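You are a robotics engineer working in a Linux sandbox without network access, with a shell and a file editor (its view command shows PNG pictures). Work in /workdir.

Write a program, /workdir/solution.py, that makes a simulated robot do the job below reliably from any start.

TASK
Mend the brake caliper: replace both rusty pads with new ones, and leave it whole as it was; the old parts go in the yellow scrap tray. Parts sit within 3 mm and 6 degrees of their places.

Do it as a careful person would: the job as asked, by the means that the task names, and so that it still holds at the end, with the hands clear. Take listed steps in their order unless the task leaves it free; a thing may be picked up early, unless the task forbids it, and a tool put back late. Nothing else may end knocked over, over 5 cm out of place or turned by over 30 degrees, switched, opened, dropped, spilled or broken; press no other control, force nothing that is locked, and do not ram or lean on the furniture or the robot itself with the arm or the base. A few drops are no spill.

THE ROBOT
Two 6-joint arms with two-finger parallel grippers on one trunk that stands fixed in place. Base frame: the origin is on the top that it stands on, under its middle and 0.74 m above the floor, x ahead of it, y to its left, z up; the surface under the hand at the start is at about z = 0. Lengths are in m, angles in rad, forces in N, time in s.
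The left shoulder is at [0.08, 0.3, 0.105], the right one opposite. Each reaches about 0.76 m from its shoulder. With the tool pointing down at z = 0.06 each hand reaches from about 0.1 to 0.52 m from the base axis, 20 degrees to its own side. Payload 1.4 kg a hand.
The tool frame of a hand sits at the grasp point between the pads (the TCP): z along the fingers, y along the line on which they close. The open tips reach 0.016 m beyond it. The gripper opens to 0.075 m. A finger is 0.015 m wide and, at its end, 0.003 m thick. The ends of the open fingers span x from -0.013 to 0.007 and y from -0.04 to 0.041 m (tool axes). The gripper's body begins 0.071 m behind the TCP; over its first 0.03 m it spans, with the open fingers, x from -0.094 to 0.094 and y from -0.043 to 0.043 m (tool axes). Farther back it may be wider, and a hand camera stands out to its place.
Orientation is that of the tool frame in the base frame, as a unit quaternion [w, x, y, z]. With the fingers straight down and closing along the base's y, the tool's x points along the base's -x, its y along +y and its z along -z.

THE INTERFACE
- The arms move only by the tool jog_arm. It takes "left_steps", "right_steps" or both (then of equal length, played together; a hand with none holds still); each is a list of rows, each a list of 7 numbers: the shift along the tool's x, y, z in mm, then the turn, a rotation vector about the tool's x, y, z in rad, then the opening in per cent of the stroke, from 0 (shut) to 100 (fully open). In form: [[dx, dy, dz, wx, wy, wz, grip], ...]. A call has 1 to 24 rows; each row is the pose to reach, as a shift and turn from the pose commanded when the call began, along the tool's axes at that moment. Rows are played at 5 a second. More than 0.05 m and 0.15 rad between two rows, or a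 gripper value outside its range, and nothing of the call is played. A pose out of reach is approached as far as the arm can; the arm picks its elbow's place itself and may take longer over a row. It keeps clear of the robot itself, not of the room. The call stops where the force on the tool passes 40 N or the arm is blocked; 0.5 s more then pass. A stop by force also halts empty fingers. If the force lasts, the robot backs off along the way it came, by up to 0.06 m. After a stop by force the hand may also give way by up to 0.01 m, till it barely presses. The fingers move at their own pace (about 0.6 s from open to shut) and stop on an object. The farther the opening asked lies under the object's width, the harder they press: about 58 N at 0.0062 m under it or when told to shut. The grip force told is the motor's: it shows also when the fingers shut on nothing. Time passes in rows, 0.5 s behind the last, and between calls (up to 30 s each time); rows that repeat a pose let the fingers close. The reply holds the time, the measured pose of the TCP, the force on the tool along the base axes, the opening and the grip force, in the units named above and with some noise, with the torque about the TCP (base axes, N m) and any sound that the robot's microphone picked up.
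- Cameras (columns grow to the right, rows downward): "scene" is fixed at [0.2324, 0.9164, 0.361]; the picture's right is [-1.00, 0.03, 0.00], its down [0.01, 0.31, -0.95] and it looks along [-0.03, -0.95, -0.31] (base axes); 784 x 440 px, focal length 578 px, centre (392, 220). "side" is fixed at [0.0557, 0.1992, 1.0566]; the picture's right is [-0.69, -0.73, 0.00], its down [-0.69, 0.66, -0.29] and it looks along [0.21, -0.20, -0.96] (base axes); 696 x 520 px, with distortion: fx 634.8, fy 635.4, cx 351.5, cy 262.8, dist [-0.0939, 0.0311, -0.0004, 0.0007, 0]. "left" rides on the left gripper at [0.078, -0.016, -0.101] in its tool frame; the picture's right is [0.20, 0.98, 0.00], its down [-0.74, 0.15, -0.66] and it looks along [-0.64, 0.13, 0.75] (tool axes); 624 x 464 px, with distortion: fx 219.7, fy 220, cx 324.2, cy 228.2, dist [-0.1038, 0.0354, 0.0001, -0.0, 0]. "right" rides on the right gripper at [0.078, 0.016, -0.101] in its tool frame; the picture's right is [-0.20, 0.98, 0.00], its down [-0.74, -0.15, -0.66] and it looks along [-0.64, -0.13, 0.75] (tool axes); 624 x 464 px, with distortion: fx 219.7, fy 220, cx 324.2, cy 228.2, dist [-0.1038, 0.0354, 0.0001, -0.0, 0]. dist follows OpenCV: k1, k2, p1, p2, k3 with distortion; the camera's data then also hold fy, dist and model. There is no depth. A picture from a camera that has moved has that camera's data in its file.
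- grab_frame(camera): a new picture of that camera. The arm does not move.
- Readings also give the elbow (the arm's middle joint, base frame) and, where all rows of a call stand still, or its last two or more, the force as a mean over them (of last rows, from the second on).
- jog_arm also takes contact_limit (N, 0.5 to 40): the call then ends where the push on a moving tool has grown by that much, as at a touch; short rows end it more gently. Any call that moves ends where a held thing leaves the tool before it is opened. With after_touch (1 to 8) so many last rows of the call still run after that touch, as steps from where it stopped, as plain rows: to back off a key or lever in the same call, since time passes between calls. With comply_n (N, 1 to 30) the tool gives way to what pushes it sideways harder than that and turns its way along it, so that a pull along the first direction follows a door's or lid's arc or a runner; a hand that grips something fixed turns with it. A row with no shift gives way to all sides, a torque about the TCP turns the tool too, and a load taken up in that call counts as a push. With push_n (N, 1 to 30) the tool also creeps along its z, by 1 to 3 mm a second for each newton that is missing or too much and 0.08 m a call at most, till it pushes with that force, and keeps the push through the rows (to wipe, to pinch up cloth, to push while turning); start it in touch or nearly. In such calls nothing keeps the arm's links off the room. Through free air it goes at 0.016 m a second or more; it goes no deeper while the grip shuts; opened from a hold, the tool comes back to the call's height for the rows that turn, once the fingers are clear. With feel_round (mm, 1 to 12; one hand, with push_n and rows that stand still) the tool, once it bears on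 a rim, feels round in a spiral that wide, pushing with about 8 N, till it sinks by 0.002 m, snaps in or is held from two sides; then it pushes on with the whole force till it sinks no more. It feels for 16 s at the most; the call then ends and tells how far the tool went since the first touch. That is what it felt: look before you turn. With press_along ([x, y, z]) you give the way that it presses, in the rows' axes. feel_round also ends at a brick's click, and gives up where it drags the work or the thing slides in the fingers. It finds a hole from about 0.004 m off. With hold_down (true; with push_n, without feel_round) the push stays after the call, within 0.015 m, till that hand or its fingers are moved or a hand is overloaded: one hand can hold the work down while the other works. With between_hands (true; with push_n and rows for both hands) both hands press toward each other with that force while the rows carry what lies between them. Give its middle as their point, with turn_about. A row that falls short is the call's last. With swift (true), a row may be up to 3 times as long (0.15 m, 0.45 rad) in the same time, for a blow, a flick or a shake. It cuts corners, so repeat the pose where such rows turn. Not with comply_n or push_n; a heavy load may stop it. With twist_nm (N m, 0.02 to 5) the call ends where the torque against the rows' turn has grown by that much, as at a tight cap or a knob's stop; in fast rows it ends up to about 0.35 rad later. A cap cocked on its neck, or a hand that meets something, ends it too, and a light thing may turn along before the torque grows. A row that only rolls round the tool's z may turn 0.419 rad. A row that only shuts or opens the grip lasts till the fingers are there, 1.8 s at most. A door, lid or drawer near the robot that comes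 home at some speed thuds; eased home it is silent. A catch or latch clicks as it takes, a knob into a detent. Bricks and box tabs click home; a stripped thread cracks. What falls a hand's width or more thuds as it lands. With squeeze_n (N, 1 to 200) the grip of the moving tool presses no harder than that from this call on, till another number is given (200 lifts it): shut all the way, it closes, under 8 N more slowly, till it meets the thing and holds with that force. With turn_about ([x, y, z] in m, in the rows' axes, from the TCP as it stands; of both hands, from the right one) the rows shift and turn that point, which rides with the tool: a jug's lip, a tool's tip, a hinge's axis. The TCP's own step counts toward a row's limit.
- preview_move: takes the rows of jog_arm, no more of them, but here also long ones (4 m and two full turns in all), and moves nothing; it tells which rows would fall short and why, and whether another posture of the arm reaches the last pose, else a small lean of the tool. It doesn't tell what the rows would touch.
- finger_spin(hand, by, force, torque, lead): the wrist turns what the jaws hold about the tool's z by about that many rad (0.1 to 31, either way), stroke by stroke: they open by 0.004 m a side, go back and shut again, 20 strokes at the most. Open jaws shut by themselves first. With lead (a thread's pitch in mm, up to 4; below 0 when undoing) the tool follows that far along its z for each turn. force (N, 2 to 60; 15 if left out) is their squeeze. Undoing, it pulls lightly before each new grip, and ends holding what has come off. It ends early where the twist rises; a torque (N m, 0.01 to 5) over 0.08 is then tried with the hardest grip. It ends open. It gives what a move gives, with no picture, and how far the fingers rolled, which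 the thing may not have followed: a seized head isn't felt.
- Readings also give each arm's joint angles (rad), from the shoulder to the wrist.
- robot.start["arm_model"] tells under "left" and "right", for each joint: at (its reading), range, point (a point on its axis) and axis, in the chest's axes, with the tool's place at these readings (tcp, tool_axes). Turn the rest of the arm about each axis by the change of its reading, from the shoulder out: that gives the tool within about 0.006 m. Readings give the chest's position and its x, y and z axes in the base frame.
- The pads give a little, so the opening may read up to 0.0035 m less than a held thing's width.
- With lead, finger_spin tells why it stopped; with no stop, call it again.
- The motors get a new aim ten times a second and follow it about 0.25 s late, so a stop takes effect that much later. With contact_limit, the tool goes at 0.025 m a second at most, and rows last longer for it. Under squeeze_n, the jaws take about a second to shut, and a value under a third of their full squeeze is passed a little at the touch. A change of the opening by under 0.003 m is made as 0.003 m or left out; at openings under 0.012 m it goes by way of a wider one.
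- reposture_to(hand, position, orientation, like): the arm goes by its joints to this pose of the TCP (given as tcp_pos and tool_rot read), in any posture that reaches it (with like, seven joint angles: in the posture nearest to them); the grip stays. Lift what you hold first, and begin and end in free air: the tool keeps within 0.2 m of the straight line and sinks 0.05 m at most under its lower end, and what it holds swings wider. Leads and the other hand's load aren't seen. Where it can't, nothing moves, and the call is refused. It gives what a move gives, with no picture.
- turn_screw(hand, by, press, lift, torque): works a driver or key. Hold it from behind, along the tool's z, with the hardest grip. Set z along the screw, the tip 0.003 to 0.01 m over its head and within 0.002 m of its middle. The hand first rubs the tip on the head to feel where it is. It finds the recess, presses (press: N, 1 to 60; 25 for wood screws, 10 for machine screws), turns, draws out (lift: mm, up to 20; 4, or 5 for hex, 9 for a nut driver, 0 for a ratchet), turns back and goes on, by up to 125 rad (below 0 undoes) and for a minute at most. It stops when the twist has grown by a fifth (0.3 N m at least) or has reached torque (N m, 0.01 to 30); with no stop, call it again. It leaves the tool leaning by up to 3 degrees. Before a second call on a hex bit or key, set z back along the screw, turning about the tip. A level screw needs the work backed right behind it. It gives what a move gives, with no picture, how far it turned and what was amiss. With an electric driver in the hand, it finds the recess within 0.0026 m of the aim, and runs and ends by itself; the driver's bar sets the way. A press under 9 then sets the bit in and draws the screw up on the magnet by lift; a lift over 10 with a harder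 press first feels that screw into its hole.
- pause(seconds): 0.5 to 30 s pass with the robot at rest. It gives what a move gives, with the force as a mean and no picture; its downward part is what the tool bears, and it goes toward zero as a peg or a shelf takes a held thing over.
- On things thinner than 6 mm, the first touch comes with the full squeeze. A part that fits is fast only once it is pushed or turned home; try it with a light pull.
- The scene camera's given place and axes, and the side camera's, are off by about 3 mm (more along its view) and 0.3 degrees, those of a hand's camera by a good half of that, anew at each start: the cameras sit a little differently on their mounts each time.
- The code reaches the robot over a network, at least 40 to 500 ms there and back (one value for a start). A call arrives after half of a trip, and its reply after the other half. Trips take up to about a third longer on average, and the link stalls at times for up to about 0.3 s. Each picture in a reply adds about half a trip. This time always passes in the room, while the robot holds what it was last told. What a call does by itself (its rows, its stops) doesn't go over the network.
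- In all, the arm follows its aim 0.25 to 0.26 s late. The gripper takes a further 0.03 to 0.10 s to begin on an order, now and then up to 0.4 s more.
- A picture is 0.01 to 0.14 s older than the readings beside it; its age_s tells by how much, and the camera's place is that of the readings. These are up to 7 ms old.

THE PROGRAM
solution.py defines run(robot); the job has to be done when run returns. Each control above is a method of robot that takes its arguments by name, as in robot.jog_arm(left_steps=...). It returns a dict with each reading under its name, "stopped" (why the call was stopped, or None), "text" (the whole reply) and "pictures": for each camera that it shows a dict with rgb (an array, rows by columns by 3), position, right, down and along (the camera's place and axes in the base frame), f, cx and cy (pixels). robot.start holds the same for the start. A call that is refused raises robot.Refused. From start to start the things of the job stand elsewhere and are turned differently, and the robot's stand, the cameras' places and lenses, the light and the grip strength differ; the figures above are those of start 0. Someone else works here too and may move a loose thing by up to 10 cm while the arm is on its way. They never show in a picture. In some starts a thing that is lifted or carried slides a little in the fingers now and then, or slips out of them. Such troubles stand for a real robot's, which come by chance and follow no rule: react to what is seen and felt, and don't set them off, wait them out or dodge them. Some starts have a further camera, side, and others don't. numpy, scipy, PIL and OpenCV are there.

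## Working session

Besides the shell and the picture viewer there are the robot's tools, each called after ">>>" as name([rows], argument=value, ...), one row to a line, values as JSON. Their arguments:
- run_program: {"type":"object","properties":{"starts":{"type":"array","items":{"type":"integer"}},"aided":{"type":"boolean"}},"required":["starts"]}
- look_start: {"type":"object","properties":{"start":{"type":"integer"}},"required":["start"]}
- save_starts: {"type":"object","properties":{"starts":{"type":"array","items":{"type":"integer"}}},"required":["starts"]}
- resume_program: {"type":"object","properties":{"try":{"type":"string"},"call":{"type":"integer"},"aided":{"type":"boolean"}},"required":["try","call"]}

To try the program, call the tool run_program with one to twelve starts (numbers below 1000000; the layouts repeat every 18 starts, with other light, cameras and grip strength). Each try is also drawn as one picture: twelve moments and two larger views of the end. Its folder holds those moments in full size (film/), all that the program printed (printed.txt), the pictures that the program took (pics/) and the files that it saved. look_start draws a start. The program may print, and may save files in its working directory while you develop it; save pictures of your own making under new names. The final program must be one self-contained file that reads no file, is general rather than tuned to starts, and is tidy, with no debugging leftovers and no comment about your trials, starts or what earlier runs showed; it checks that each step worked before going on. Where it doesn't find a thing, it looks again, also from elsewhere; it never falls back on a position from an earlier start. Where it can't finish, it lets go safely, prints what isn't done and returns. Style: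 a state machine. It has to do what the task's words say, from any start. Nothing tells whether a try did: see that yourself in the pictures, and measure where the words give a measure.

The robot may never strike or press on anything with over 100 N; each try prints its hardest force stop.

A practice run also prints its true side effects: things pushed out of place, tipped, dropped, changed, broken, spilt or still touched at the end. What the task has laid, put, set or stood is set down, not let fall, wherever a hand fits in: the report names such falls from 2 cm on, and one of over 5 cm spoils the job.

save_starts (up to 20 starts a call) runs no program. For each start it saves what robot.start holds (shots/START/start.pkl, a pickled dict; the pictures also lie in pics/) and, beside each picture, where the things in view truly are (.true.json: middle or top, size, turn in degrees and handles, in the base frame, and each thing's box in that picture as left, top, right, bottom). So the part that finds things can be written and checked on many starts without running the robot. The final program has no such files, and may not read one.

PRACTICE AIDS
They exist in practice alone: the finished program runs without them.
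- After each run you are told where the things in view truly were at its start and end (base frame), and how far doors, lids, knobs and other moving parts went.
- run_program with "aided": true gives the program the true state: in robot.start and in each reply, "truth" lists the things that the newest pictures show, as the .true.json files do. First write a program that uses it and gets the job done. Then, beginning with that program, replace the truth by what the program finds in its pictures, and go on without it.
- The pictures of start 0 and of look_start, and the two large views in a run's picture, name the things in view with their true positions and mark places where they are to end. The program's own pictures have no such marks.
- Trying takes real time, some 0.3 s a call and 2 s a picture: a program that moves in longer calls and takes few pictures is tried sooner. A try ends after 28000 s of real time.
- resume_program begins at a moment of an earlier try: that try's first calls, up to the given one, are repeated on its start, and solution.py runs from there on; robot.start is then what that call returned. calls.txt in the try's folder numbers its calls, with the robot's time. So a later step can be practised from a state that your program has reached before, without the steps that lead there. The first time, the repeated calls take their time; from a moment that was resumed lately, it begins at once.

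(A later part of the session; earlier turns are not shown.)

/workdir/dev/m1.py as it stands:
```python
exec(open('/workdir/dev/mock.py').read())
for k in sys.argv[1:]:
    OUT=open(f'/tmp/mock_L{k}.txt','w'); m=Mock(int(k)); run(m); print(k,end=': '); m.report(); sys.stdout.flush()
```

```bash
cd /workdir && cat src/e_world.py
```

```text
# ------------------------------------------------------------------------- the bench

# How far a thing may be from where it is expected: x, y, z in mm and turns in degrees, along its own axes.
ON_TABLE = (15, 15, .2, .15, .15, 10)
STANDING = (12, 12, .3, .3, 3, 10)
LYING = (15, 15, 3, 4, 4, 12)
LEANING = (10, 10, 4, 5, 5, 8)
IN_SLOT = (1, 1, .4, .5, 2, 1.5)
ON_PADS = (2, 3, 2, 5, 4, 4)
IN_LUG = (4, .4, .4, .01, 2, 1.5)
IN_FINGERS = (1.5, .4, 2, 1, 4, 1)
SLIDING = (.25, .2, 3, .5, 1, .5)
SWINGING = (4, .5, 6, 2, 10, 2)
DRIFT = (.3, .3, .3, .3, .3, .3)
EASY = 25
CLEARLY = .12    # by how much a fit has to be better to count against the expected one
# The ways in which each body can rest on the table: its pose, the turns to try, and its slack.
PAD_RESTS = [(np.eye(4), range(0, 360, 15), STANDING), (at(pitch=-90), range(0, 360, 15), LYING),
             (at(z=15, pitch=90), range(0, 360, 15), LYING)]
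RESTS = {CALIPER: [(np.eye(4), range(-20, 21, 10), ON_TABLE)], TRAY: [(np.eye(4), range(-90, 90, 10), ON_TABLE)],
         HOLDER: [(np.eye(4), range(0, 360, 10), ON_TABLE)], OLD_PAD: PAD_RESTS, NEW_PAD: PAD_RESTS,
         SPRING: [(np.eye(4), range(0, 180, 10), ON_TABLE)], PIN: [(at(z=6.5, pitch=3), range(0, 360, 10), LYING)]}
# Balls that outline the hand and one finger, in the tool frame: x, y, z, radius.
PALM_BALLS = np.array([(85, 0, -108, 26), (45, 0, -118, 18), (-44, 0, -120, 36), (-44, 0, -170, 55)]
                      + [(x, y, -92, 22) for x in (-75, -40, -5) for y in (-25, 25)], float)
FINGER_BALLS = np.array([(3, 2, 14, 2), (-4, 2, 14, 2), (3, 2, 5, 3), (-11, 2, 5, 3), (1, 3, -5, 4), (-19, 2, -5, 4),
                         (-1, 5, -20, 7), (-16, 4, -20, 7), (-31, 3, -20, 6), (-4, 9, -42, 11), (-27, 7, -42, 11),
                         (-49, 4, -42, 9), (-5, 12, -62, 13), (-75, 4, -64, 10)], float)
MOTOR_RADIUS = 48
# The robot's own mast and shoulders: x, y and z ranges.
ROBOT_BOXES = np.array([[(-60, 50), (-50, 50), (0, 60)], [(-90, 25), (-25, 25), (0, 600)]]
                       + [[(0, 120), (y - 45, y + 45), (0, 160)] for y in (-300, 300)]
                       + [[(15, 105), (y - 105, y + 105), (0, 6)] for y in (-300, 300)], float)

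Guess = namedtuple('Guess', 'place slack parent local pivot', defaults=[np.eye(4)])


class Thing:
    """A body on the bench. It rides with its parent, which is another thing, an arm or nothing."""

    def __init__(self, belief, name, body, material, place='lost', slack=ON_TABLE, parent=None, local=np.eye(4)):
        self.belief, self.name, self.body, self.material = belief, name, body, material
        self.boxes = np.array([np.c_[corners.min(0), corners.max(0)] for corners, _ in body.parts])
        if body is PIN:    # hands come from above, so the room under a pin is of no use
            self.boxes[:, 2, 0] = -90
        self.place, self.left_at = place, None    # left_at: where it last left a hand
        self.is_now(place, slack, parent, local)

    @property
    def pose(self):
        return self.local if self.parent is None else self.parent.pose @ self.local

    @property
    def known(self):
        return self.place != 'lost' and (not isinstance(self.parent, Thing) or self.parent.known)

    def is_now(self, place, slack, parent, local, pivot=np.eye(4)):
        """Note where the thing has got to, and how far it may be off there about a frame of its own."""
        if self.place == 'held':
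            self.left_at = apply(self.pose, self.body.middle)[:2]
        self.place, self.slack, self.parent, self.local, self.pivot = place, in_radians(slack), parent, local, pivot
        self.doubt()

    def lose(self):
        self.is_now('lost', ON_TABLE, None, self.pose)

    def doubt(self):
        self.belief.loosen(self, 0, self.slack)

    def correct(self, change):
        self.local = self.local @ self.pivot @ nudged(np.eye(4), change) @ inverse(self.pivot)


def centred(body, rest):
    """A resting pose, shifted so that the body's middle is over the origin."""
    return at(*-apply(rest, body.middle)[:2]) @ rest


def box_distance(boxes, points):
    """Distance from each point to the nearest of the boxes."""
    beyond = np.maximum(np.maximum(boxes[:, :, 0] - points[:, None], points[:, None] - boxes[:, :, 1]), 0)
    return np.linalg.norm(beyond, axis=2).min(1)


class Bench:
    """What is known of the things, and the ways of looking at them."""

    def __init__(self, belief):
        self.belief, self.things = belief, []

    def add(self, *description):
        self.things.append(Thing(self.belief, *description))
        return self.things[-1]

    def scene(self, arm, without=()):
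        to_camera = inverse(arm.camera)
        return arm.own_parts() + [(thing.body, to_camera @ thing.pose) for thing in self.things
                                  if thing not in without and thing.known]

    def clearance(self, points, thing):
        """Distance from each point to the robot or to anything known other than this thing."""
        gaps = box_distance(ROBOT_BOXES, points)
        for other in self.things:
            if other is not thing and other.known:
                local = apply(inverse(other.pose), points)
                near = np.linalg.norm(local - other.body.middle, axis=1) < other.body.radius + 70
                gaps[near] = np.minimum(gaps[near], box_distance(other.boxes, local[near]))
        return gaps

    def gaps(self, thing, grip, tools):
        """The least gap round the hand at each of these poses; it counts for more the nearer it is to the tips."""
        def room(centres):
            return np.minimum(self.clearance(centres.reshape(-1, 3), thing).reshape(centres.shape[:2]), centres[..., 2])

        fingers = FINGER_BALLS + (0, grip.opening / 2, 0, 0)
        balls = np.vstack([PALM_BALLS, fingers, fingers * (1, -1, 1, 1)])
        hand = room(np.einsum('nij,bj->nbi', tools[:, :3, :3], balls[:, :3]) + tools[:, None, :3, 3]) - balls[:, 3]
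        motors = room(grip.arm.wrist_motors(tools)) - MOTOR_RADIUS
        return np.hstack([hand * np.maximum(120 / (35 - balls[:, 2]), 1), motors]).min(1)

    def ease(self, thing, grip, frames, wanted=True):
        """How freely a grip takes the thing at each of these poses, up to EASY; below 0 it cannot.

        It is the least of the joints' margins in degrees and of the gaps round the hand in millimetres.
        """
        tools = frames @ grip.pose
        carried = tools.copy()
        carried[:, 2, 3] = CARRY
        margins = [grip.arm.margin(tools), grip.arm.margin(at(z=70) @ tools), grip.arm.margin(carried) + 30]
        ease = np.min(margins, axis=0).clip(max=EASY) * wanted
        ease[ease > 0] = np.minimum(ease[ease > 0], self.gaps(thing, grip, tools[ease > 0]))
        return ease

    def free_spots(self, thing, radius, farthest):
        """Poses on the table, upright or lying as now, that leave a thing this much room, and the room to spare."""
        rests = [centred(thing.body, rest) for k, (rest, _, _) in enumerate(RESTS[thing.body])
                 if k == 0 or rest[2, :3] @ thing.pose[2, :3] > .7]
        pitch = 10 + 5 * len(rests) ** 2
        places = np.array([(x, y, 15.) for x in np.arange(110, farthest, pitch) for y in np.arange(-260, 261, pitch)])
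        room = self.clearance(places, thing) - radius
        turns = np.array([at(yaw=yaw) @ rest for rest in rests for yaw in range(0, 360, 15)])
        spots = np.vstack([pose(place=(x, y, 0)) @ turns for x, y, _ in places[room > 0]])
        return spots, np.repeat(room[room > 0] + 2, len(turns))

    @staticmethod
    def lies_in(thing, tray):
        corners = apply(inverse(tray.pose) @ thing.pose, thing.body.corners)
        return tray.known and (np.abs(corners.mean(0) - tray.body.middle) < (62, 82, 30)).all()

    def outline(self, arm, thing):
        """The shape to look for, with the pads that stand in it if it is the holder, and the rest of the scene."""
        contents = [part for part in self.things if part.parent is thing and part.place == 'holder']
        parts = [piece for part in contents for piece in placed(part.body.parts, part.local)]
        return Body(thing.body.parts + parts, 3) if parts else thing.body, self.scene(arm, [thing] + contents)

    def expectation(self, arm, thing, body):
        """How uncertain a thing's pose is in the camera's frame, and the gain for what is learnt about it."""
        centre, dependence, link = apply(thing.pose, body.middle), {}, thing
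        while isinstance(link, Thing):
            dependence[link], link = levers(link.pose @ link.pivot, centre), link.parent
        if link is not arm:
            dependence[arm.lasting] = dependence[arm.play] = -arm.jacobian(arm.joints + arm.offsets, centre)
        to_camera = np.kron(np.eye(2), arm.camera[:3, :3].T)
        return self.belief.predict({subject: to_camera @ matrix for subject, matrix in dependence.items()})

    def measure(self, arm, view, thing, starts=()):
        """Fit a thing to the view, from where it is expected or from other starts."""
        body, others = self.outline(arm, thing)
        covariance, gain = self.expectation(arm, thing, body)
        expected = inverse(arm.camera) @ thing.pose
        reaches = (10, 7, 5, 3, 2, 2) if thing.parent is None else (6, 4, 3, 2, 2)
        result = max((fit(view, body, start, others, expected, covariance, reaches) for start in starts or [expected]),
                     key=lambda found: found.quality * found.count ** .5)
        self.last = (expected, result, others)  #D
        return result, body, covariance, gain

    def sight(self, arm, view, thing, good=.4, starts=()):
        """Measure a thing and, if the fit is good, learn from it."""
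        self.belief.loosen(thing, 1, np.minimum(thing.slack / 4, in_radians(DRIFT)))
        result, body, covariance, gain = self.measure(arm, view, thing, starts)
        note(self, arm, view, thing, *self.last, good)  #D
        if result.quality < good:
            return False
        for _ in range(3):
            self.belief.correct(gain @ centred_offset(body, result.pose, inverse(arm.camera) @ thing.pose))
        self.belief.sharpen(covariance, gain, result.information / 2)
        return True

    def follow(self, arm, view, thing):
        """Sight a held thing, which may have slid down between the fingers, or else have swung."""
        pivot = inverse(arm.camera) @ thing.pose @ thing.pivot
        starts = [pivot @ at(z=z, pitch=swing) @ inverse(thing.pivot) for swing in (0, -14, 14) for z in (0, 4, 8)]
        self.belief.loosen(thing, 1, in_radians(SLIDING))
        quality = self.measure(arm, view, thing, starts[:3])[0].quality
        if quality < .65:
            covariance = self.belief.covariance.copy()
            self.belief.loosen(thing, 1, in_radians(SWINGING))
            if self.sight(arm, view, thing, max(.4, quality + CLEARLY), starts):
                return True
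            self.belief.covariance = covariance
        return self.sight(arm, view, thing, .3, starts[:3])

    def track(self, arm, view, thing, good=.45):
        """Sight a thing; if it fits only so-so where it is expected, search its neighbourhood for a better fit."""
        quality = self.measure(arm, view, thing)[0].quality
        if quality < good + .2:
            covariance = self.belief.covariance.copy()
            self.belief.loosen(arm.play, 1, arm.play.spreads)
            if thing.body is not CALIPER:
                thing.doubt()
            if self.sight(arm, view, thing, max(good, quality + CLEARLY), self.neighbours(arm, view, thing)):
                return True
            self.belief.covariance = covariance
        return self.sight(arm, view, thing, good)

    def take_bearings(self, arm, view, landmarks):
        """Track those of the big things that are near and well in sight."""
        for thing in sorted(landmarks, key=lambda landmark: distance(landmark.pose, arm.pose)):
            edges = visible_edges(view, thing.body, inverse(arm.camera) @ thing.pose, self.scene(arm, [thing]))
            if thing.known and distance(thing.pose, arm.pose) < 330 and edges and len(edges[0]) > 200:
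                self.track(arm, view, thing, .55)

    def neighbours(self, arm, view, thing):
        """The expected pose of a thing in the view, and those near it that match the colours best."""
        body, others = self.outline(arm, thing)
        span = np.clip(2.5 * np.sqrt(np.linalg.eigvalsh(self.expectation(arm, thing, body)[0][:3, :3])[-1]), 20, 70)
        to_camera, centre = inverse(arm.camera), at(*apply(thing.pose, body.middle))
        guesses = [to_camera @ centre @ at(z=z * span, yaw=yaw) @ inverse(centre) @ thing.pose
                   for yaw in (-7, 0, 7) for z in (-.25, 0, .25)]
        found = search(view, body, guesses, grid(span, span / 10) @ to_camera[:3, :3].T, others)
        return [to_camera @ thing.pose] + [start for _, start in found[:4]]

    def hot_spots(self, arm, view, thing, near, count):
        """Places on the table, rather near than far, where the view shows most of a thing's colour."""
        pitch, size = 4, thing.body.radius
        x, y = np.meshgrid(np.arange(60, 540, pitch), np.arange(-480, 540, pitch))
        points = apply(inverse(arm.camera), np.c_[x.ravel(), y.ravel(), np.full(x.size, thing.body.middle[2])])
        pixels = view.project(points)
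        heat = np.zeros(len(points), np.float32)
        seen = np.flatnonzero(view.shows(pixels) & (points[:, 2] > 30))
        heat[seen] = view.classes[pixels[seen, 1].astype(int), pixels[seen, 0].astype(int), thing.material]
        hot = np.flatnonzero(heat > .3)
        hidden = cast(self.scene(arm, [thing]), points[hot] / points[hot, 2:])[1]
        heat[hot[(hidden == thing.material) | (hidden == HAND)]] = 0
        heat = cv2.GaussianBlur(np.where(heat > .3, heat, 0).reshape(x.shape), (0, 0), size / pitch / 4)
        heat = np.where(heat > .1, heat, 0) / (1 + (np.hypot(x - near[0], y - near[1]) / 200) ** 2)
        spots = []
        while len(spots) < count and heat.max() > 0:
            best = heat.argmax()
            spots.append((x.flat[best], y.flat[best]))
            heat[np.hypot(x - x.flat[best], y - y.flat[best]) < .8 * size] = 0
        return spots

    def discover(self, arm, view, thing, near):
        """Guesses at where a thing rests on the table or leans on something, from the colours in the view."""
        to_camera, (whole, others) = inverse(arm.camera), self.outline(arm, thing)
        reach = min(.8 * thing.body.radius, 60)
        shifts = grid(reach, reach / 10) @ to_camera[:3, :3].T
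        spots, found = self.hot_spots(arm, view, thing, near, 4), []
        for (x, y), (rest, yaws, slack) in itertools.product(spots, RESTS[thing.body]):
            rest = centred(thing.body, rest)
            guesses = [to_camera @ at(x, y, yaw=yaw) @ rest for yaw in yaws]
            found += [(score, Guess('table', slack, None, arm.camera @ frame, inverse(rest)))
                      for score, frame in search(view, whole, guesses, shifts, others)[:2]]
        found = [(score, guess) for score, guess in sorted(found, key=lambda entry: -entry[0])
                 if self.clearance(apply(guess.local, [thing.body.middle]) + (0, 0, 5), thing)[0] > 3]
        log('discover', thing.name, [(round(float(s), 2), g[3][:3, 3].round(), round(yaw_of(g[3] @ g[4]))) for s, g in found[:3]])  #D
        guesses = [guess for score, guess in found[:5] if score > .45]
        if thing.body in (OLD_PAD, NEW_PAD, SPRING):
            fall = Fall(view, arm.camera, whole, others)
            rests = [centred(whole, rest) for rest, _, _ in RESTS[whole]]
            guesses += [Guess('fallen', LEANING, None, frame, inverse(frame) @ at(*apply(frame, whole.middle)))
                        for places in [[near]] + [fall.in_line(spot) for spot in spots[:2]]
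                        for frame in fall.poses(places, rests)[:6]]
        return guesses

    def identify(self, arm, view, thing, guesses):
        """Take up the guess whose edges and colours fit the view best, if they fit well; firm rests count more."""
        merits = []
        for guess in guesses:
            thing.is_now(*guess)
            result, body, _, _ = self.measure(arm, view, thing)
            pattern = template(view, body, result.pose, self.outline(arm, thing)[1], rim=False)
            colours = view.likeness(*pattern) if pattern else 0
            firm = thing.slack[2] < 3
            edges = result.quality * min(result.count / (90 if firm else 140), 1) * thing.known
            log(f'   guess {guess[0]} {guess[1] is LEANING} q{result.quality:.2f} n{result.count} l{colours:.2f}', apply(arm.camera @ result.pose, body.middle).round(), (arm.camera @ result.pose)[2, :3])  #D
            merits.append((edges > .55 and colours > .4) * edges * colours ** .5 * (1 if firm else .9))
        if max(merits, default=0) > 0:
            thing.is_now(*guesses[np.argmax(merits)])
            if self.sight(arm, view, thing):
                return True
        thing.lose()
        return False

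    def is_bare(self, arm, view, centre, radius):
        """Whether the table shows empty round a point, as far as it is in sight."""
        shifts = grid(radius, 4)
        points = apply(inverse(arm.camera), shifts[np.linalg.norm(shifts, axis=1) <= radius] + [*centre[:2], 0])
        free = points[view.shows(view.project(points)) & (cast(self.scene(arm), points / points[:, 2:])[2] < 0)]
        log('bare', len(free) / len(points), view.likeness(free, np.full(len(free), TABLE)) if len(free) else 0)  #D
        return len(free) > .15 * len(points) and view.likeness(free, np.full(len(free), TABLE)) > .75
```

```bash
cd /workdir && sed -n 1,330p src/f_job.py
```

```text
# --------------------------------------------------------------------------- the job

TILT = 30                         # of the left hand at the caliper
TOUCH = (-2, 0, 10)               # where the fingers take a thing, in the tool frame
SOFT_SIDE = 50                    # to the right of this y the left arm is softest along the pins
LOOSE = 55                        # how far a pin is drawn till it slides freely
PARKED = 70.5                     # how far a pin is drawn to clear the pads and still hang in its lug
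HARDEST = 24                      # newtons on a pin
FOOTPRINT = 42                    # radius of the bare table that a part is set down on
FAIR = 6                          # the ease that is good enough
PATIENCE = 32                     # grasps and troubles before the job is given up

Grip = namedtuple('Grip', 'arm pose opening width squeeze')


def head_grip(arm, tilt, roll=0):
    """The fingers on a pin's head. Tilted and rolled, the soft wrist springs back least as the pin comes loose."""
    tool = at(roll=-roll) @ tool_at((1.2 + .15 * tilt, 0, 0), 0, tilt, (-1.5, 0, 8))
    return Grip(arm, tool, 30 - roll / 6, 13.5, 200)


def bar_grip(arm, heading, tilt):
    """The fingers on the ends of the spring's bar, as deep as the table allows."""
    return Grip(arm, tool_at((0, 0, 12.5), heading, tilt, (-1, 0, 7.5)), 64, 50, 20)


def plate_grip(arm, heading, tilt=TILT):
    """The fingers on both faces of a pad's back plate, under its notch."""
    return Grip(arm, tool_at((2.5, 0, 58), heading, tilt, TOUCH), 24, 5, 200)


def side_grip(arm, heading, tilt):
    """The fingers on both sides of a pad: on the plate if they come from its back, else on the lining."""
    from_back = (heading == 0) == (tilt > 0)
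    return Grip(arm, tool_at((3 if from_back else 14, 0, 32), heading, tilt, TOUCH), STROKE, 64, 200)


def end_grip(arm, from_back, heading):
    """The fingers square to a pad, on the top and the foot of its plate or of its lining."""
    face = at(3, 0, 31.5, pitch=-90) if from_back else at(14, 0, 21, pitch=90)
    return Grip(arm, face @ tool_at((0, 0, 0), heading, 0, TOUCH), STROKE, 63 if from_back else 42, 200)


def takes(grip, frames):
    """Whether a grip is meant for a part in these poses: the wide ones are for lying pads, the others for the rest."""
    return (grip.opening == STROKE) == ((frames[..., 2, 2] < .7) & (abs(frames[..., 2, 0]) > .7))


def pin_in_lug(side, drawn):
    """The pose of a pin that is drawn so far, drooping once it is out of the far lug, and the point it hangs by."""
    lug = at(x=27 + max(drawn, 0))
    return PIN_SEATS[side] @ at(x=-drawn) @ lug @ at(pitch=-3 * (drawn > 50)) @ inverse(lug), lug


class Job:
    """The state machine. Each state does one step, checks it, and returns the next state."""

    def __init__(self, robot):
        belief = Belief()
        self.left, self.right = self.arms = [Arm(robot, side, belief) for side in ('left', 'right')]
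        self.bench = Bench(belief)
        add = self.bench.add
        self.caliper = caliper = add('caliper', CALIPER, RED)
        self.tray, self.holder = add('tray', TRAY, YELLOW), add('holder', HOLDER, DARK)
        self.spring = add('spring', SPRING, STEEL, 'seated', IN_SLOT, caliper, SPRING_SEAT)
        self.pins = {side: add('pin', PIN, YELLOW, 'seated', IN_LUG, caliper, PIN_SEATS[side]) for side in SIGNS}
        self.old_pads = {side: add('old pad', OLD_PAD, RUST, 'seated', IN_SLOT, caliper, PAD_SEATS[side])
                         for side in SIGNS}
        self.new_pads = {side: add('new pad', NEW_PAD, BLUE, 'holder', IN_SLOT, self.holder, HOLDER_SEATS[side])
                         for side in SIGNS}
        self.part = self.side = self.goal = None    # the part at hand, its side of the caliper, where it is to go
        self.grip = self.spots = None               # how it is held, and where it may be set down on its way
        self.tried = []                             # the grips tried since the last one that held
        self.patience = self.patience_at_grasp = PATIENCE

    # ---- looking

    def make_way(self, arm):
        """Take the other arm out of this one's way."""
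        other = self.right if arm is self.left else self.left
        if distance(other.pose, other.away) > 50:
            other.travel(other.away)

    def headroom(self, arm):
        return CARRY if arm.load and self.part is not self.spring else CRUISE

    def go(self, arm, goal):
        self.make_way(arm)
        arm.travel(goal, self.headroom(arm))

    def reaches(self, arm, goal):
        self.make_way(arm)
        return arm.reaches(goal, self.headroom(arm))

    def seats(self, thing):
        """The places made for a thing, to which it may have gone back."""
        if thing.body is PIN:
            return [('ajar', IN_LUG, self.caliper, *pin_in_lug(self.side, drawn)) for drawn in range(0, 81, 8)]
        if thing.body is SPRING:
            askew = [at(0, s * y, 12 + roll / 7, roll=s * roll) @ at(z=-12)
                     for s in SIGNS for y in (4, 8) for roll in (1, 10, 18)]
            return [('ajar', ON_PADS, self.caliper, SPRING_SEAT @ lie, at(z=12)) for lie in [np.eye(4)] + askew]
        if thing is not self.part:
            return []
        seats = [('seated', IN_SLOT, self.caliper, PAD_SEATS[self.side])]
        return seats + [('holder', IN_SLOT, self.holder, HOLDER_SEATS[self.side])] * (thing.body is NEW_PAD)

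    def look_at(self, place, size, turn=0, arm=None):
        """Look at a place from an arm's side, or turned from it, and take bearings from the big things in sight."""
        arm = arm or (self.left if place[1] > -40 or self.left.load else self.right)
        heading = np.degrees(np.arctan2(*(place - arm.pivots[0, :2])[::-1])) + turn
        lowest = CARRY if arm.load else 0
        tools = [at(*place, yaw=heading) @ tool_at((10 - 3 * tilt - size / 4, 0, max(z, lowest)), 0, tilt)
                 for tilt, z in ((20, 190), (8, CRUISE), (35, 190))]
        tool = max(tools, key=lambda tool: min(arm.margin(tool), FAIR))
        if self.reaches(arm, tool):
            self.go(arm, tool)
        view = arm.look()
        self.bench.take_bearings(arm, view, (self.caliper, self.tray, self.holder))
        return arm, view

    def find(self, thing, near):
        """Look for a thing from three sides and then all over the table, with a closer look at what may be it."""
        near = np.array(near, float)
        others = sorted(np.mgrid[190:331:140, -340:461:160].reshape(2, -1).T, key=lambda p: np.hypot(*(near - p)))
        turns = np.roll((0, -45, 45), len(self.tried))
        for place, turn in [(near, turn) for turn in turns] + [(place, 0) for place in others]:
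            for _ in range(2):
                arm, view = self.look_at(place, thing.body.radius, turn)
                guesses = self.bench.discover(arm, view, thing, near)
                if self.bench.identify(arm, view, thing, self.seats(thing) + guesses):
                    return
                likely = apply(guesses[0].local, thing.body.middle)[:2] if guesses else place
                if np.hypot(*(likely - place)) < 20:
                    break
                place = likely
        thing.is_now('lost', ON_TABLE, None, at(*near))
        raise Trouble(f'the {thing.name} is not to be found')

    def locate(self, thing, near):
        """Find a big thing, and get a full view of it."""
        self.find(thing, near)
        if np.hypot(*(thing.pose[:2, 3] - near)) > 60:
            self.look_at(thing.pose[:2, 3], thing.body.radius)

    def see(self, arm, thing, good=.4):
        """Look at a thing afresh, and at what it rests in; what is not there any more counts as lost."""
        view, base = arm.look(), thing.parent or thing
        if base is not self.caliper:
            self.bench.take_bearings(arm, view, [self.caliper])
        if not self.bench.track(arm, view, base):
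            missing = base
        elif thing is not base and not self.bench.sight(arm, view, thing, good):
            missing = thing
        else:
            return
        if missing is not self.caliper:
            missing.lose()
        raise Trouble(f'the {missing.name} is not where it was')

    def see_held(self, target=None):
        """Look at how the part sits in the fingers, and at where it is to go."""
        arm = self.grip.arm
        view = arm.look()
        if not self.bench.follow(arm, view, self.part):
            raise Trouble(f'the {self.part.name} is not in the fingers as it was')
        log('    in hand', show(offset(inverse(self.part.pivot) @ self.grip.pose @ self.part.local @ self.part.pivot, np.eye(4))), round(arm.width, 1))  #D
        if target and not self.bench.track(arm, view, target):
            if target is not self.caliper:
                target.lose()
            raise Trouble(f'the {target.name} is not where it was')
        return view

    # ---- planning

    def misses(self, grip):
        return sum(other.arm is grip.arm and np.allclose(other.pose, grip.pose) for other in self.tried)

    def first_to_reach(self, grips, frames):
        """The first of the grips that can easily hold the part at all of these poses, or else the last."""
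        return next((grip for grip in grips[:-1] if grip.arm.margin(np.array(frames) @ grip.pose).min() > FAIR
                     and self.misses(grip) < 2 and self.reaches(grip.arm, frames[-1] @ grip.pose)), grips[-1])

    def grips(self):
        """The grips with which the part at hand can be put in its place, the usual one first, and all its grips."""
        if self.part.body is PIN:
            stroke = [self.caliper.pose @ PIN_SEATS[self.side] @ end for end in (at(), at(x=-PARKED - 12, pitch=-6))]
            grips = [head_grip(self.left, tilt) for tilt in (30, 22, 15, 8)]
            if self.goal == 'parked' and self.drawn() < LOOSE and self.part.pose[1, 3] < SOFT_SIDE:
                grips.insert(0, head_grip(self.left, 30, 40))
            return [self.first_to_reach(grips, stroke)], []
        if self.part.body is SPRING:
            way_in = [self.caliper.pose @ SPRING_SEAT @ at(z=z) for z in (60, 0)]
            return ([self.first_to_reach([bar_grip(self.left, -90, tilt) for tilt in (15, 22, 30)], way_in)],
                    [bar_grip(*how) for how in itertools.product(self.arms, (-90, 90), (10, 25))])
        every = [plate_grip(*how) for how in itertools.product(self.arms, (-90, 90), range(0, 41, 10))]
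        every += [side_grip(*how) for how in itertools.product(self.arms, (0, 180), (-80, -55, -45, 45, 60, 100))]
        every += [end_grip(*how) for how in itertools.product(self.arms, (True, False), (-90, 90))]
        final = [plate_grip(self.left, 90 * self.side)]
        return final + [grip for grip in every if grip.arm is self.left and self.part.body is OLD_PAD], every

    def plan_stopover(self, now, final, every):
        """The best of the grips now for putting the part where a final grip can take it, and the spots for that.

        Where no grip leads there easily, those spots count too, for less, from which further grips do.
        """
        part, ease = self.part, self.bench.ease
        spots, room = self.bench.free_spots(part, FOOTPRINT, self.caliper.pose[0, 3] + 40)

        def narrowed(grip, worth):
            return np.minimum(worth, ease(part, grip, spots, worth > 0))

        worth = narrowed(final[0], room * takes(final[0], spots))
        for stopovers in range(3):
            if stopovers:
                onward = [np.minimum(room, .7 * narrowed(other, worth).max()) * takes(other, spots) for other in every]
                worth = np.max([worth] + [narrowed(*pair) for pair in zip(every, onward)], axis=0)
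            plans = [(grip, first, narrowed(grip, worth)) for grip, first in now]
            grip, first, best = max(plans, key=lambda plan: min(plan[1], plan[2].max()) + .01 * plan[2].max())
            if min(first, best.max()) > min(FAIR, .9 * max(first for _, first in now)):
                break
        score = (12 * np.log(best.clip(.1, 2.5 * FAIR)) + 4 * (best > FAIR + 1) + .1 * room.clip(max=40)
                 - .02 * np.linalg.norm(spots[:, :3, 3] - part.pose[:3, 3], axis=1))
        log('stopover', grip.arm.side, first, best.max(), stopovers, best[score.argmax()], room[score.argmax()])  #D
        return grip, [spots[k] for k in np.argsort(-score) if best[k] > max(min(best.max(), FAIR) / 2, 0)]

    # ---- handling

    def grasp(self, grip):
        """Come down on the part, looking on the way, and shut the fingers on it."""
        arm, part = grip.arm, self.part
        heights = (30, 0) if part.parent is self.caliper else (85, 30, 0)
        for loose in (part, part.parent):
            if loose not in (None, self.caliper):
                loose.doubt()
        arm.opening = grip.opening
        self.tried.append(grip)
        self.go(arm, raised(part.pose @ grip.pose, heights[0]))
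        for height in heights:
            if height < heights[0]:
                arm.glide(raised(part.pose @ grip.pose, height + 22), raised(part.pose @ grip.pose, height))
            self.see(arm, part, .3)
            arm.settle(raised(part.pose @ grip.pose, height), .7 + height / 15)
        if distance(arm.pose, part.pose @ grip.pose) > 4:
            raise Trouble(f'the hand does not get down to the {part.name}')
        arm.set_opening(0, squeeze_n=grip.squeeze)
        log('grasp', part.name, arm.width, show(offset(arm.pose, part.pose @ grip.pose)))  #D
        if abs(arm.width - grip.width) > 3 + .06 * grip.width:
            self.let_go(arm, grip.opening)
            raise Trouble(f'the fingers missed the {part.name}')
        plumb = at(*TOUCH, pitch=np.degrees(np.arctan2(-arm.pose[2, 0], -arm.pose[2, 2])))
        part.is_now('held', IN_FINGERS, arm, inverse(grip.pose), grip.pose @ plumb)
        self.grip, self.tried, arm.load = grip, [], arm.width
        self.patience_at_grasp = self.patience = self.patience - 1

    def lower(self, goal, beyond, step=9):
        """Lower the part to the goal and beyond, till it bears; returns how far above the goal it stays."""
        arm, part = self.grip.arm, self.part
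        height = reached = part.pose[2, 3] - goal[2, 3]
        while height > -beyond and reached - height < 3.5:
            height = max(height - np.clip(height - 3, 2.5, step), -beyond)
            arm.glide(at(z=height) @ goal @ inverse(part.local))
            *aside, reached = part.pose[:3, 3] - goal[:3, 3]
            arm.trim[:2] -= .5 * np.clip(aside, -2, 2)
            log('  lower', round(height), show(offset(part.pose, goal)), arm.reply[arm.side + '_force'])  #D
        return reached

    @staticmethod
    def let_go(arm, opening):
        """Take the pressure off, open the fingers and go up."""
        arm.load = None
        arm.glide(arm.pose)
        arm.set_opening(opening)
        arm.glide(raised(arm.pose, 35))

    def tool_for(self, frame):
        """The tool pose that brings the held part to a pose in the caliper's frame."""
        return self.caliper.pose @ frame @ inverse(self.part.local)

    def bring_in(self, way_in):
        """Carry the part over the caliper, and look at both at each pose of the way in."""
        arm, first = self.left, self.tool_for(way_in[0])
        if distance(arm.pose, first) > 40:
            self.go(arm, first)
        for frame in way_in:
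            if distance(arm.pose, self.tool_for(frame)) > 3:
                arm.glide(self.tool_for(frame))
            self.see_held(self.caliper)
            arm.settle(self.tool_for(frame))

    def drawn(self):
        """How far the pin at hand is out of its seat."""
        return -(inverse(self.caliper.pose @ PIN_SEATS[self.side]) @ self.part.pose)[0, 3]

    def pin_tool(self, drawn):
        return self.tool_for(PIN_SEATS[self.side] @ at(x=-drawn))

    def slide_pin(self, target, hardest):
        """Slide the held pin along its holes, pressing as hard as that takes; returns whether it clicked home."""
        arm, force, step, clicked = self.grip.arm, 0., 5, False
        sign = np.sign(target - self.drawn())
        direction = -sign * self.caliper.pose[:3, 0]
        for _ in range(60):
            goal = self.drawn() + sign * min(step, sign * (target - self.drawn()))
            arm.glide(self.pin_tool(goal), force=force * direction)
            lag = sign * (goal - self.drawn())
            log(f'  slide {goal:.0f} F{force:.1f}', show(offset(arm.pose, self.pin_tool(goal))), arm.reply[arm.side + '_force'], arm.heard, true_pin(self, self.side))  #D
            if sign * (target - self.drawn()) < 1 or (force >= hardest and lag > 1) or clicked:
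                break
            clicked = bool(arm.heard) and goal < 4
            if lag < -4 and step > 0:    # it has leapt ahead: let the arm unwind backwards
                force, step = 0, -6
            else:
                force, step = np.clip(force + lag / arm.give(direction), 0, hardest), 5
        arm.glide(self.pin_tool(self.drawn() - .3 * sign * force))
        return clicked

    def release_pin(self, least, most):
        """Let go of the pin, and see that it is drawn as far as it should be."""
        self.unload()
        self.see(self.grip.arm, self.part)
        log('released', self.drawn(), true_pin(self, self.side))  #D
        if not least < self.drawn() < most:
            raise Trouble(f'the pin is not {self.goal} as it should be')
        self.part.place = self.goal

    # ---- states

    def survey(self):
        """Find the cameras' places on the hands, then the caliper, the tray and the holder."""
```

```bash
cd /workdir && sed -n 331,600p src/f_job.py; cat src/z_debug.py; cat s.sh o.sh
```

```text
        for arm in self.arms:
            for heading in (0, 40, -40):
                arm.travel(tool_at((280, 300 * arm.sign, 150), heading, 8))
                if arm.calibrate(arm.look()):
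                    break
        self.locate(self.caliper, (290, 100))
        self.locate(self.tray, (260, 300))
        self.look_at(self.caliper.pose[:2, 3], CALIPER.radius, arm=self.right)
        self.locate(self.holder, (250, -170))
        return self.choose

    def steps(self):
        """The steps that count now, in their order: the parts, where they are to go, and the state that puts them."""
        refit = any(pad.place != 'seated' for pad in self.new_pads.values())
        spring = {0: self.spring}
        return ([(self.pins, 'parked', self.park_pin)] * (refit or self.spring.place != 'seated')
                + [(spring, 'table', self.set_down)] * refit
                + [(self.old_pads, 'tray', self.lay_in_tray), (self.new_pads, 'seated', self.seat_pad),
                   (spring, 'seated', self.seat_spring), (self.pins, 'seated', self.press_pin)])

    def choose(self):
        """Go on with the first step that is still to do; but repeated trouble in one hold ends that hold."""
        if self.part and self.part.place == 'held' and self.patience <= max(self.patience_at_grasp - 2, 0):
            return self.unload if self.patience > self.patience_at_grasp - 4 else self.put_down_here
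        if self.patience <= 0:
            return self.withdraw
        if not self.caliper.known:
            return self.survey
        for parts, self.goal, put in self.steps():
            for self.side, self.part in parts.items():
                if self.part.place == 'held':
                    return put if self.spots is None else self.set_down
                if self.part.place != self.goal:
                    return self.take if self.part.known else self.look_for
        return self.withdraw

    def look_for(self):
        """Find the part at hand, or what it stands in. The spring is taken to be as little turned as can be."""
        thing = self.part if self.part.place == 'lost' else self.part.parent
        before = thing.pose
        self.find(thing, before[:2, 3] if thing.left_at is None else thing.left_at)
        if thing is self.spring and thing.parent is None and before[:2, 0] @ thing.pose[:2, 0] < 0:
            thing.local = thing.local @ at(yaw=180)
        if thing.body is OLD_PAD and self.bench.lies_in(thing, self.tray):
            thing.is_now('tray', LYING, self.tray, inverse(self.tray.pose) @ thing.pose)
        log('found', thing.name, thing.place, show(offset(thing.pose, np.eye(4))), true_things(self, TRUE_NAMES[thing.name]))  #D
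        return self.choose

    def take(self):
        """Pick the part up: as it is needed if that can be done, else for a stopover on the table."""
        part, (final, every) = self.part, self.grips()
        in_caliper = part.parent is self.caliper
        rated = [(grip, self.bench.ease(part, grip, part.pose[None], takes(grip, part.pose))[0]
                  / max(self.misses(grip), 1) ** 2) for grip in final + every]
        rated = [(final[0], EASY)] if in_caliper else [entry for entry in rated if entry[1] > 0]
        while rated:
            direct = [entry for entry in rated if entry[1] >= FAIR and any(entry[0] is grip for grip in final)]
            if direct and self.goal != 'table':
                grip, self.spots = max(direct, key=lambda entry: entry[1])[0], None
            else:
                grip, self.spots = self.plan_stopover(rated, final, every)
            if in_caliper or self.reaches(grip.arm, part.pose @ grip.pose):
                break
            rated = [entry for entry in rated if entry[0] is not grip]
        else:
            part.lose()
            raise Trouble(f'there is no way to take the {part.name}')
        self.grasp(grip)
        if part.body is not PIN:
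            height = 76 if in_caliper and part is not self.spring else 28
            grip.arm.glide(*(at(z=height * k / 3) @ grip.arm.pose for k in (1, 2, 3)))
            self.see_held()
        return self.choose

    def park_pin(self):
        for hardest in (HARDEST, 4, 4, 4):
            self.slide_pin(PARKED, hardest)
            self.see_held(self.caliper)
            self.grip.arm.settle(self.pin_tool(self.drawn()))
            log('drawn', self.drawn(), true_pin(self, self.side))  #D
            if abs(self.drawn() - PARKED) < 1.5:
                break
        self.release_pin(PARKED - 3, PARKED + 5)
        return self.choose

    def press_pin(self):
        """Press the pin home; where it jams on the way, draw it back and line it up anew."""
        for _ in range(3):
            self.grip.arm.settle(self.pin_tool(self.drawn()))
            clicked = self.slide_pin(-15, HARDEST)
            if clicked or self.drawn() < 3:
                break
            self.slide_pin(min(self.drawn() + 12, PARKED), HARDEST)
            self.see_held(self.caliper)
        self.release_pin(-5, 5 if clicked else 3.5)
        return self.choose

    def set_down(self):
        """Put the part on the first of its spots that shows bare table."""
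        arm, part = self.grip.arm, self.part
        while self.spots:
            spot = self.spots.pop(0)
            under = at(*apply(spot, part.body.middle)[:2], yaw=yaw_of(spot))
            log('spot', under[:2, 3], yaw_of(spot), spot[2, 2])  #D
            if not self.reaches(arm, spot @ inverse(part.local)):
                self.spots = [other for other in self.spots if distance(spot, other) + 2 * angle(spot, other) > 50]
                continue
            self.go(arm, at(z=45) @ spot @ inverse(part.local))
            view = arm.look()
            self.bench.follow(arm, view, part)
            if self.bench.is_bare(arm, view, under[:3, 3], FOOTPRINT):
                arm.settle(at(z=40) @ spot @ inverse(part.local), 1)
                self.lower(spot, 14, 12)
                slack = ON_TABLE if part is self.spring else STANDING if spot[2, 2] > .9 else LYING
                part.is_now('table', slack, None, spot, inverse(spot) @ under)
                self.let_go(arm, self.grip.opening + 2)
                self.see(arm, part)
                return self.choose
            self.spots = [other for other in self.spots if distance(spot, other) > FOOTPRINT]
        raise Trouble(f'there is no room for the {part.name}')

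    def lay_in_tray(self):
        """Put the pad's foot on the tray's floor, leaning far over, so that it lies down as the fingers leave."""
        arm, pad, tray = self.left, self.part, self.tray
        if tray.known:
            self.go(arm, tool_at((*tray.pose[:2, 3] + (10, -20), 185), -60, 15))
            tray.doubt()
            self.see_held(tray)
        else:
            self.find(tray, tray.pose[:2, 3])
        other = self.old_pads[-self.side]
        taken = (inverse(tray.pose) @ other.pose @ at(*pad.body.middle))[1, 3] if other.place == 'tray' else -self.side
        options = []
        for x, y, yaw, way, lean in itertools.product((-20, 0, 20), (30, 45), range(0, 360, 15), SIGNS, (45, 60, 90)):
            foot = at(x, -np.sign(taken) * y, 4, yaw=yaw) @ at(x=-25 * way)
            options.append([foot @ at(pitch=way * degrees) @ at(x=-15 * (way > 0)) for degrees in (lean, 90)])
        options = np.array(options)
        held, frames = self.grip._replace(pose=inverse(pad.local)), tray.pose @ options[:, 0]
        ease = np.minimum(self.bench.ease(pad, held, frames),
                          self.bench.gaps(pad, held, frames @ held.pose @ at(z=-35)))
        score = ease.clip(max=2 * FAIR) - 6 * options[:, 0, 2, 2] + .1 * abs(options[:, 0, 1, 3])
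        for leaning, flat in options[[k for k in np.argsort(-score) if ease[k] > 0]]:
            if self.reaches(arm, tray.pose @ leaning @ inverse(pad.local)):
                break
        else:
            raise Trouble('the hand cannot get into the tray')
        log('tray', ease.max(), leaning[2, 2])  #D
        self.go(arm, at(z=45) @ tray.pose @ leaning @ inverse(pad.local))
        self.see_held(tray)
        arm.glide(at(z=20) @ tray.pose @ leaning @ inverse(pad.local))
        arm.settle(at(z=20) @ tray.pose @ leaning @ inverse(pad.local), 1)
        self.lower(tray.pose @ leaning, 14)
        pad.is_now('released', LYING, tray, flat @ at(z=-8), at(*pad.body.middle, pitch=90))
        arm.load = None
        arm.set_opening(self.grip.opening + 6)
        arm.glide(arm.pose @ at(z=-35), at(z=40) @ arm.pose @ at(z=-35))
        view = arm.look()
        self.bench.track(arm, view, tray)
        log('laid', true_things(self, 'rusty pad'))  #D
        if self.bench.track(arm, view, pad) and self.bench.lies_in(pad, tray):
            pad.place = 'tray'
        else:
            pad.lose()
        return self.choose

    def seat_pad(self):
        """Bring the pad's foot into the pocket clear of the wall, then along the wall past the disc and down."""
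        arm, pad, seat = self.left, self.part, PAD_SEATS[self.side]
        self.bring_in([seat @ at(x=4, z=z) for z in (76, 58, 53)])
        for x, y in ((4, 0), (5, 2.3), (5, -2.3), (4, 4.5), (4, -4.5)):
            arm.settle(self.tool_for(seat @ at(x, y, 53)))
            if self.lower(self.caliper.pose @ seat @ at(x, y, 42), 0, 3) < 2.5:
                arm.glide(self.tool_for(seat @ at(-2.5, y, 42.5)))
                if all(self.lower(self.caliper.pose @ seat @ at(out, y, z), 6 * (z == 0), step) < 3
                       for out, z, step in ((-1.5, 35, 3), (0, 0, 9))):
                    break
            arm.glide(self.tool_for(seat @ at(1, y, 48)), self.tool_for(seat @ at(x, y, 53)))
            log('CAUGHT', x, y)  #D
        else:
            arm.glide(self.tool_for(seat @ at(x=2, z=76)))
            pad.doubt()
            raise Trouble('the new pad does not go in')
        pad.is_now('released', IN_SLOT, self.caliper, seat)
        self.let_go(arm, 20)
        self.see(arm, pad)
        pad.place = 'seated'
        log('fitted', show(offset(pad.local, seat)), true_things(self, 'new blue pad'))  #D
        return self.choose

    def seat_spring(self):
        arm, spring = self.left, self.spring
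        self.bring_in([SPRING_SEAT @ at(z=z) for z in (28, 10)])
        self.lower(self.caliper.pose @ SPRING_SEAT, 6)
        spring.is_now('ajar', ON_PADS, self.caliper, SPRING_SEAT, at(z=12))
        self.let_go(arm, 62)
        self.see(arm, spring)
        self.go(arm, self.caliper.pose @ tool_at((-20, 0, 140), 0, 15))
        self.see(arm, spring)
        error = offset(spring.local, SPRING_SEAT)
        log('spring', show(error), true_things(self, 'pad spring'))  #D
        if np.linalg.norm(error[:3]) > 2.3 or np.degrees(np.linalg.norm(error[3:])) > 4.5:
            raise Trouble('the spring does not lie in the notches')
        spring.place = 'seated'
        return self.choose

    def regroup(self):
        """After a trouble: what has left the fingers unseen counts as lost, and the empty hands go up."""
        for arm in self.arms:
            if self.part and (self.part.place == 'released' or self.part.parent is arm and not arm.load):
                self.part.lose()
            if not arm.load and arm.pose[2, 3] < CRUISE:
                arm.glide(raised(arm.pose, 20))
        return self.choose

    def unload(self):
        """Let go safely: leave a pin in its lug, and put anything else on the table."""
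        part = self.part
        if part.body is PIN:
            part.is_now('ajar', IN_LUG, self.caliper, *pin_in_lug(self.side, self.drawn()))
            self.let_go(self.grip.arm, self.grip.opening)
            return self.choose
        held = self.grip._replace(pose=inverse(part.local))
        self.spots = self.plan_stopover([(held, EASY)], *self.grips())[1]
        self.spots = self.spots or self.plan_stopover([(held, EASY)], [held], [])[1]
        return self.set_down

    def put_down_here(self):
        """Where no spot will do, lower the part onto whatever is under it."""
        part = self.part
        self.lower(at(z=-apply(part.pose, part.body.corners)[:, 2].min()) @ part.pose, 14, 12)
        part.lose()
        self.let_go(self.grip.arm, self.grip.opening)
        return self.choose

    def withdraw(self):
        for arm in self.arms:
            self.make_way(arm)
        return self.report

    def report(self):
        undone = [part.name for parts, goal, _ in self.steps()[-4:] for part in parts.values() if part.place != goal]
        print('Not done, as these are not in their places: ' + ', '.join(undone) + '.' if undone else
              'Both pads are replaced, and the caliper is whole again.')


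def run(robot):
    job = Job(robot)
    state = job.survey
    while state:
        log('==', state.__name__, job.part and job.part.name, job.side, LAST['r'].get('clock')) if state != job.choose else save(False)  #D
        try:
            state = state()
        except (Trouble, robot.Refused, np.linalg.LinAlgError) as trouble:
            log('TROUBLE', trouble, true_things(job, TRUE_NAMES[job.part.name]) if job.part else '')  #D
            print(f'Trouble: {trouble}.')
            job.patience -= 1
            state = job.regroup if job.patience > -6 else job.report
    save()  #D


import pickle, time
np.set_printoptions(precision=2, suppress=True, linewidth=200)
OUT = open('out.txt', 'w'); NOTES = []; VIEWS = []; T0 = time.process_time()
def log(*a): print(*[round(float(x), 2) if isinstance(x, (float, np.floating)) else x for x in a], file=OUT, flush=True)
def show(e): return '[' + ' '.join(f'{x:.1f}' for x in np.r_[e[:3], np.degrees(e[3:])]) + ']'
_look = Arm.look
def look(self):
    v = _look(self); v.number = len(VIEWS); VIEWS.append(dict(side=self.side, camera=self.camera, width=self.width, mount=self.mount, tint=self.tint.copy())); return v
Arm.look = look
BODIES = dict(CALIPER=CALIPER, HOLDER=HOLDER, TRAY=TRAY, OLD_PAD=OLD_PAD, NEW_PAD=NEW_PAD, PIN=PIN, SPRING=SPRING, F0=FINGERS[-1], F1=FINGERS[1], PALM=PALM)
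def bname(b): return next((k for k, v in BODIES.items() if v is b), None)
def note(bench, arm, view, thing, expected, result, others, good):
    e = offset(arm.camera @ result.pose, arm.camera @ expected)
    t = template(view, thing.body, result.pose, others, False)
    like = view.likeness(*t) if t else -1
    log(f'  #{view.number} n{len(NOTES)} {thing.name} q{result.quality:.2f} n{result.count} l{like:.2f}', show(e), '' if result.quality >= good else 'BAD')
    NOTES.append(dict(view=view.number, name=thing.name, place=thing.place, body=bname(thing.body), pose=result.pose, expected=expected, q=result.quality, others=[(bname(b), T) for b, T in others], camera=arm.camera, d=arm.offsets.copy()))
LAST = {}
_read = Arm.read
def read(self, reply):
    _read(self, reply); LAST['r'] = reply
    if ' (row ' in reply.get('text', ''): log('TEXT', next(l for l in reply['text'].split('\n') if ' (row ' in l)[:260])
    if 'truth' in reply and 'c' not in LAST:
        c = [t for t in things_of(reply) if t['name'] == 'pad spring']
        if c: LAST['c'] = np.array([*c[0]['centre'][:2], 0]) * 1000
Arm.read = read
def things_of(r):
    t = r.get('truth', []); return t['things'] if isinstance(t, dict) else t
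def true_things(job, name):
    return [((np.array(t['centre']) * 1000 - LAST.get('c', 0)).round().astype(int).tolist(), t['yaw'], t['tilt']) for t in things_of(LAST['r']) if t['name'] == name]
def true_pin(job, side):
    return [(-c[0] - 8, c[1] - 24 * side, c[2], y + 90, t - 90) for c, y, t in true_things(job, 'pad pin') if abs(c[1] - 24 * side) < 24]
TRUE_NAMES = {'pin': 'pad pin', 'spring': 'pad spring', 'old pad': 'rusty pad', 'new pad': 'new blue pad', 'tray': 'yellow scrap tray', 'holder': 'pad holder', 'caliper': 'x'}
def save(end=True):
    if end: log('cpu', time.process_time() - T0, 'clock', LAST['r'].get('clock'))
    pickle.dump((VIEWS, NOTES), open('log.pkl', 'wb'))
for d in /workdir/runs/$1*; do echo "=== $d"; grep -E "$2^#####|^found|TROUBLE|TEXT|CAUGHT|RESYNC|^cpu|^fitted|^spring" $d/out.txt | uniq | cut -c1-170 | head -${3:-40}; done
cat $(ls -d /workdir/runs/$1* | tail -1)/out.txt
```

```bash
cd /workdir && sed -i 's/np.full(len(free), TABLE)) > .75/np.full(len(free), TABLE)) > .7/' src/e_world.py && sh mk.sh && grep -v '#D$' src/[a-y]_*.py -h | awk 'length>120' ; (timeout 500 python dev/m1.py 3 > /tmp/m3.txt 2>&1 & timeout 500 python dev/m1.py 9 > /tmp/m9.txt 2>&1; wait); tail -15 /tmp/m3.txt /tmp/m9.txt
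```

```text
tail: option used in invalid context -- 1
```

```bash
cd /workdir && tail -n 15 /tmp/m3.txt; tail -n 15 /tmp/m9.txt
```

```text
Both pads are replaced, and the caliper is whole again.
3: spring 0.1 0; pin-1 0.0 0; old-1 [ 20. -45.  12.]; new-1 0.1 0; pin1 0.0 0; old1 [20. 52. 12.]; new1 0.3 0; 267 calls 76 pics 427 /tmp/mock_L3.txt
Both pads are replaced, and the caliper is whole again.
9: spring 0.1 0; pin-1 0.0 0; old-1 [ 17. -51.  12.]; new-1 0.2 0; pin1 0.0 0; old1 [17. 51. 12.]; new1 0.3 0; 266 calls 74 pics 420 /tmp/mock_L9.txt
```

>>> run_program(starts=[129,153])

```text
start 129: the program ran to its end; ended at 796 s after 597 calls; force stops 0; side effects: none; picture: runs/034_start129/film.png
truly, at the start (base frame, m): new blue pad middle [0.33, -0.314, 0.043], turned -79.0 degrees; new blue pad middle [0.399, -0.3, 0.043], turned -79.0 degrees; pad spring middle [0.31, -0.05, 0.087], turned -90.0 degrees; pad pin middle [0.302, -0.026, 0.087], turned -90.0 degrees; pad pin middle [0.302, -0.074, 0.087], turned -90.0 degrees; rusty pad middle [0.296, -0.05, 0.063], turned -90.0 degrees; rusty pad middle [0.324, -0.05, 0.063], turned 90.0 degrees; scrap top [0.27, 0.205, 0.004], turned -90.0 degrees; pad holder middle [0.365, -0.307, 0.013], turned -79.0 degrees; yellow scrap tray middle [0.27, 0.205, 0.014], turned -90.0 degrees; brake pad box middle [0.62, 0.44, 0.038], turned -86.0 degrees; brake fluid bottle middle [0.63, -0.47, 0.088], turned -90.0 degrees; leaflet middle [0.528, 0.017, 0.133], turned -96.0 degrees; copper grease can middle [0.62, -0.57, 0.108], turned -105.0 degrees
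truly, at the end (base frame, m): new blue pad middle [0.296, -0.05, 0.063], turned -90.0 degrees; new blue pad middle [0.324, -0.05, 0.063], turned 90.0 degrees; pad spring middle [0.311, -0.05, 0.087], turned -90.0 degrees; pad pin middle [0.302, -0.026, 0.087], turned -91.0 degrees; pad pin middle [0.302, -0.074, 0.087], turned -90.0 degrees; rusty pad middle [0.287, 0.158, 0.012], turned -11.0 degrees; rusty pad middle [0.287, 0.259, 0.012], turned 175.0 degrees; scrap top [0.27, 0.205, 0.004], turned -90.0 degrees; pad holder middle [0.364, -0.307, 0.013], turned -79.0 degrees; yellow scrap tray middle [0.27, 0.205, 0.014], turned -90.0 degrees; copper grease can middle [0.62, -0.57, 0.108], turned -105.0 degrees; brake pad box middle [0.62, 0.44, 0.038], turned -86.0 degrees; brake fluid bottle middle [0.63, -0.47, 0.088], turned -90.0 degrees
Trouble: the new pad does not go in.
Trouble: the new pad does not go in.
Both pads are replaced, and the caliper is whole again.

start 153: the program ran to its end; ended at 511 s after 464 calls; force stops 0; side effects: none; picture: runs/034_start153/film.png
truly, at the start (base frame, m): new blue pad middle [0.316, -0.225, 0.043], turned -60.0 degrees; new blue pad middle [0.377, -0.191, 0.043], turned -60.0 degrees; pad spring middle [0.26, 0.05, 0.087], turned -90.0 degrees; pad pin middle [0.252, 0.074, 0.087], turned -90.0 degrees; pad pin middle [0.252, 0.026, 0.087], turned -90.0 degrees; rusty pad middle [0.246, 0.05, 0.063], turned -90.0 degrees; rusty pad middle [0.274, 0.05, 0.063], turned 90.0 degrees; scrap top [0.22, 0.305, 0.004], turned -90.0 degrees; pad holder middle [0.346, -0.208, 0.013], turned -60.0 degrees; leaflet middle [0.484, 0.13, 0.133], turned -95.0 degrees; brake fluid bottle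 middle [0.58, -0.37, 0.088], turned -90.0 degrees; yellow scrap tray middle [0.22, 0.305, 0.014], turned -90.0 degrees; copper grease can middle [0.57, -0.47, 0.108], turned -105.0 degrees; brake pad box middle [0.57, 0.54, 0.038], turned -86.0 degrees; engine oil bottle middle [0.57, -0.7, 0.112], turned -82.0 degrees
truly, at the end (base frame, m): new blue pad middle [0.246, 0.049, 0.063], turned -90.0 degrees; new blue pad middle [0.274, 0.051, 0.063], turned 91.0 degrees; pad spring middle [0.26, 0.05, 0.087], turned -89.0 degrees; pad pin middle [0.252, 0.074, 0.087], turned -90.0 degrees; pad pin middle [0.252, 0.026, 0.087], turned -90.0 degrees; rusty pad middle [0.237, 0.252, 0.012], turned -27.0 degrees; rusty pad middle [0.233, 0.346, 0.012], turned -153.0 degrees; scrap top [0.22, 0.305, 0.004], turned -90.0 degrees; yellow scrap tray middle [0.22, 0.305, 0.014], turned -90.0 degrees; pad holder middle [0.346, -0.208, 0.013], turned -61.0 degrees; copper grease can middle [0.57, -0.47, 0.108], turned -105.0 degrees; brake pad box middle [0.57, 0.54, 0.038], turned -86.0 degrees; brake fluid bottle middle [0.58, -0.37, 0.088], turned -90.0 degrees; engine oil bottle middle [0.57, -0.7, 0.112], turned -82.0 degrees; leaflet middle [0.484, 0.13, 0.133], turned -95.0 degrees
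Both pads are replaced, and the caliper is whole again.
```

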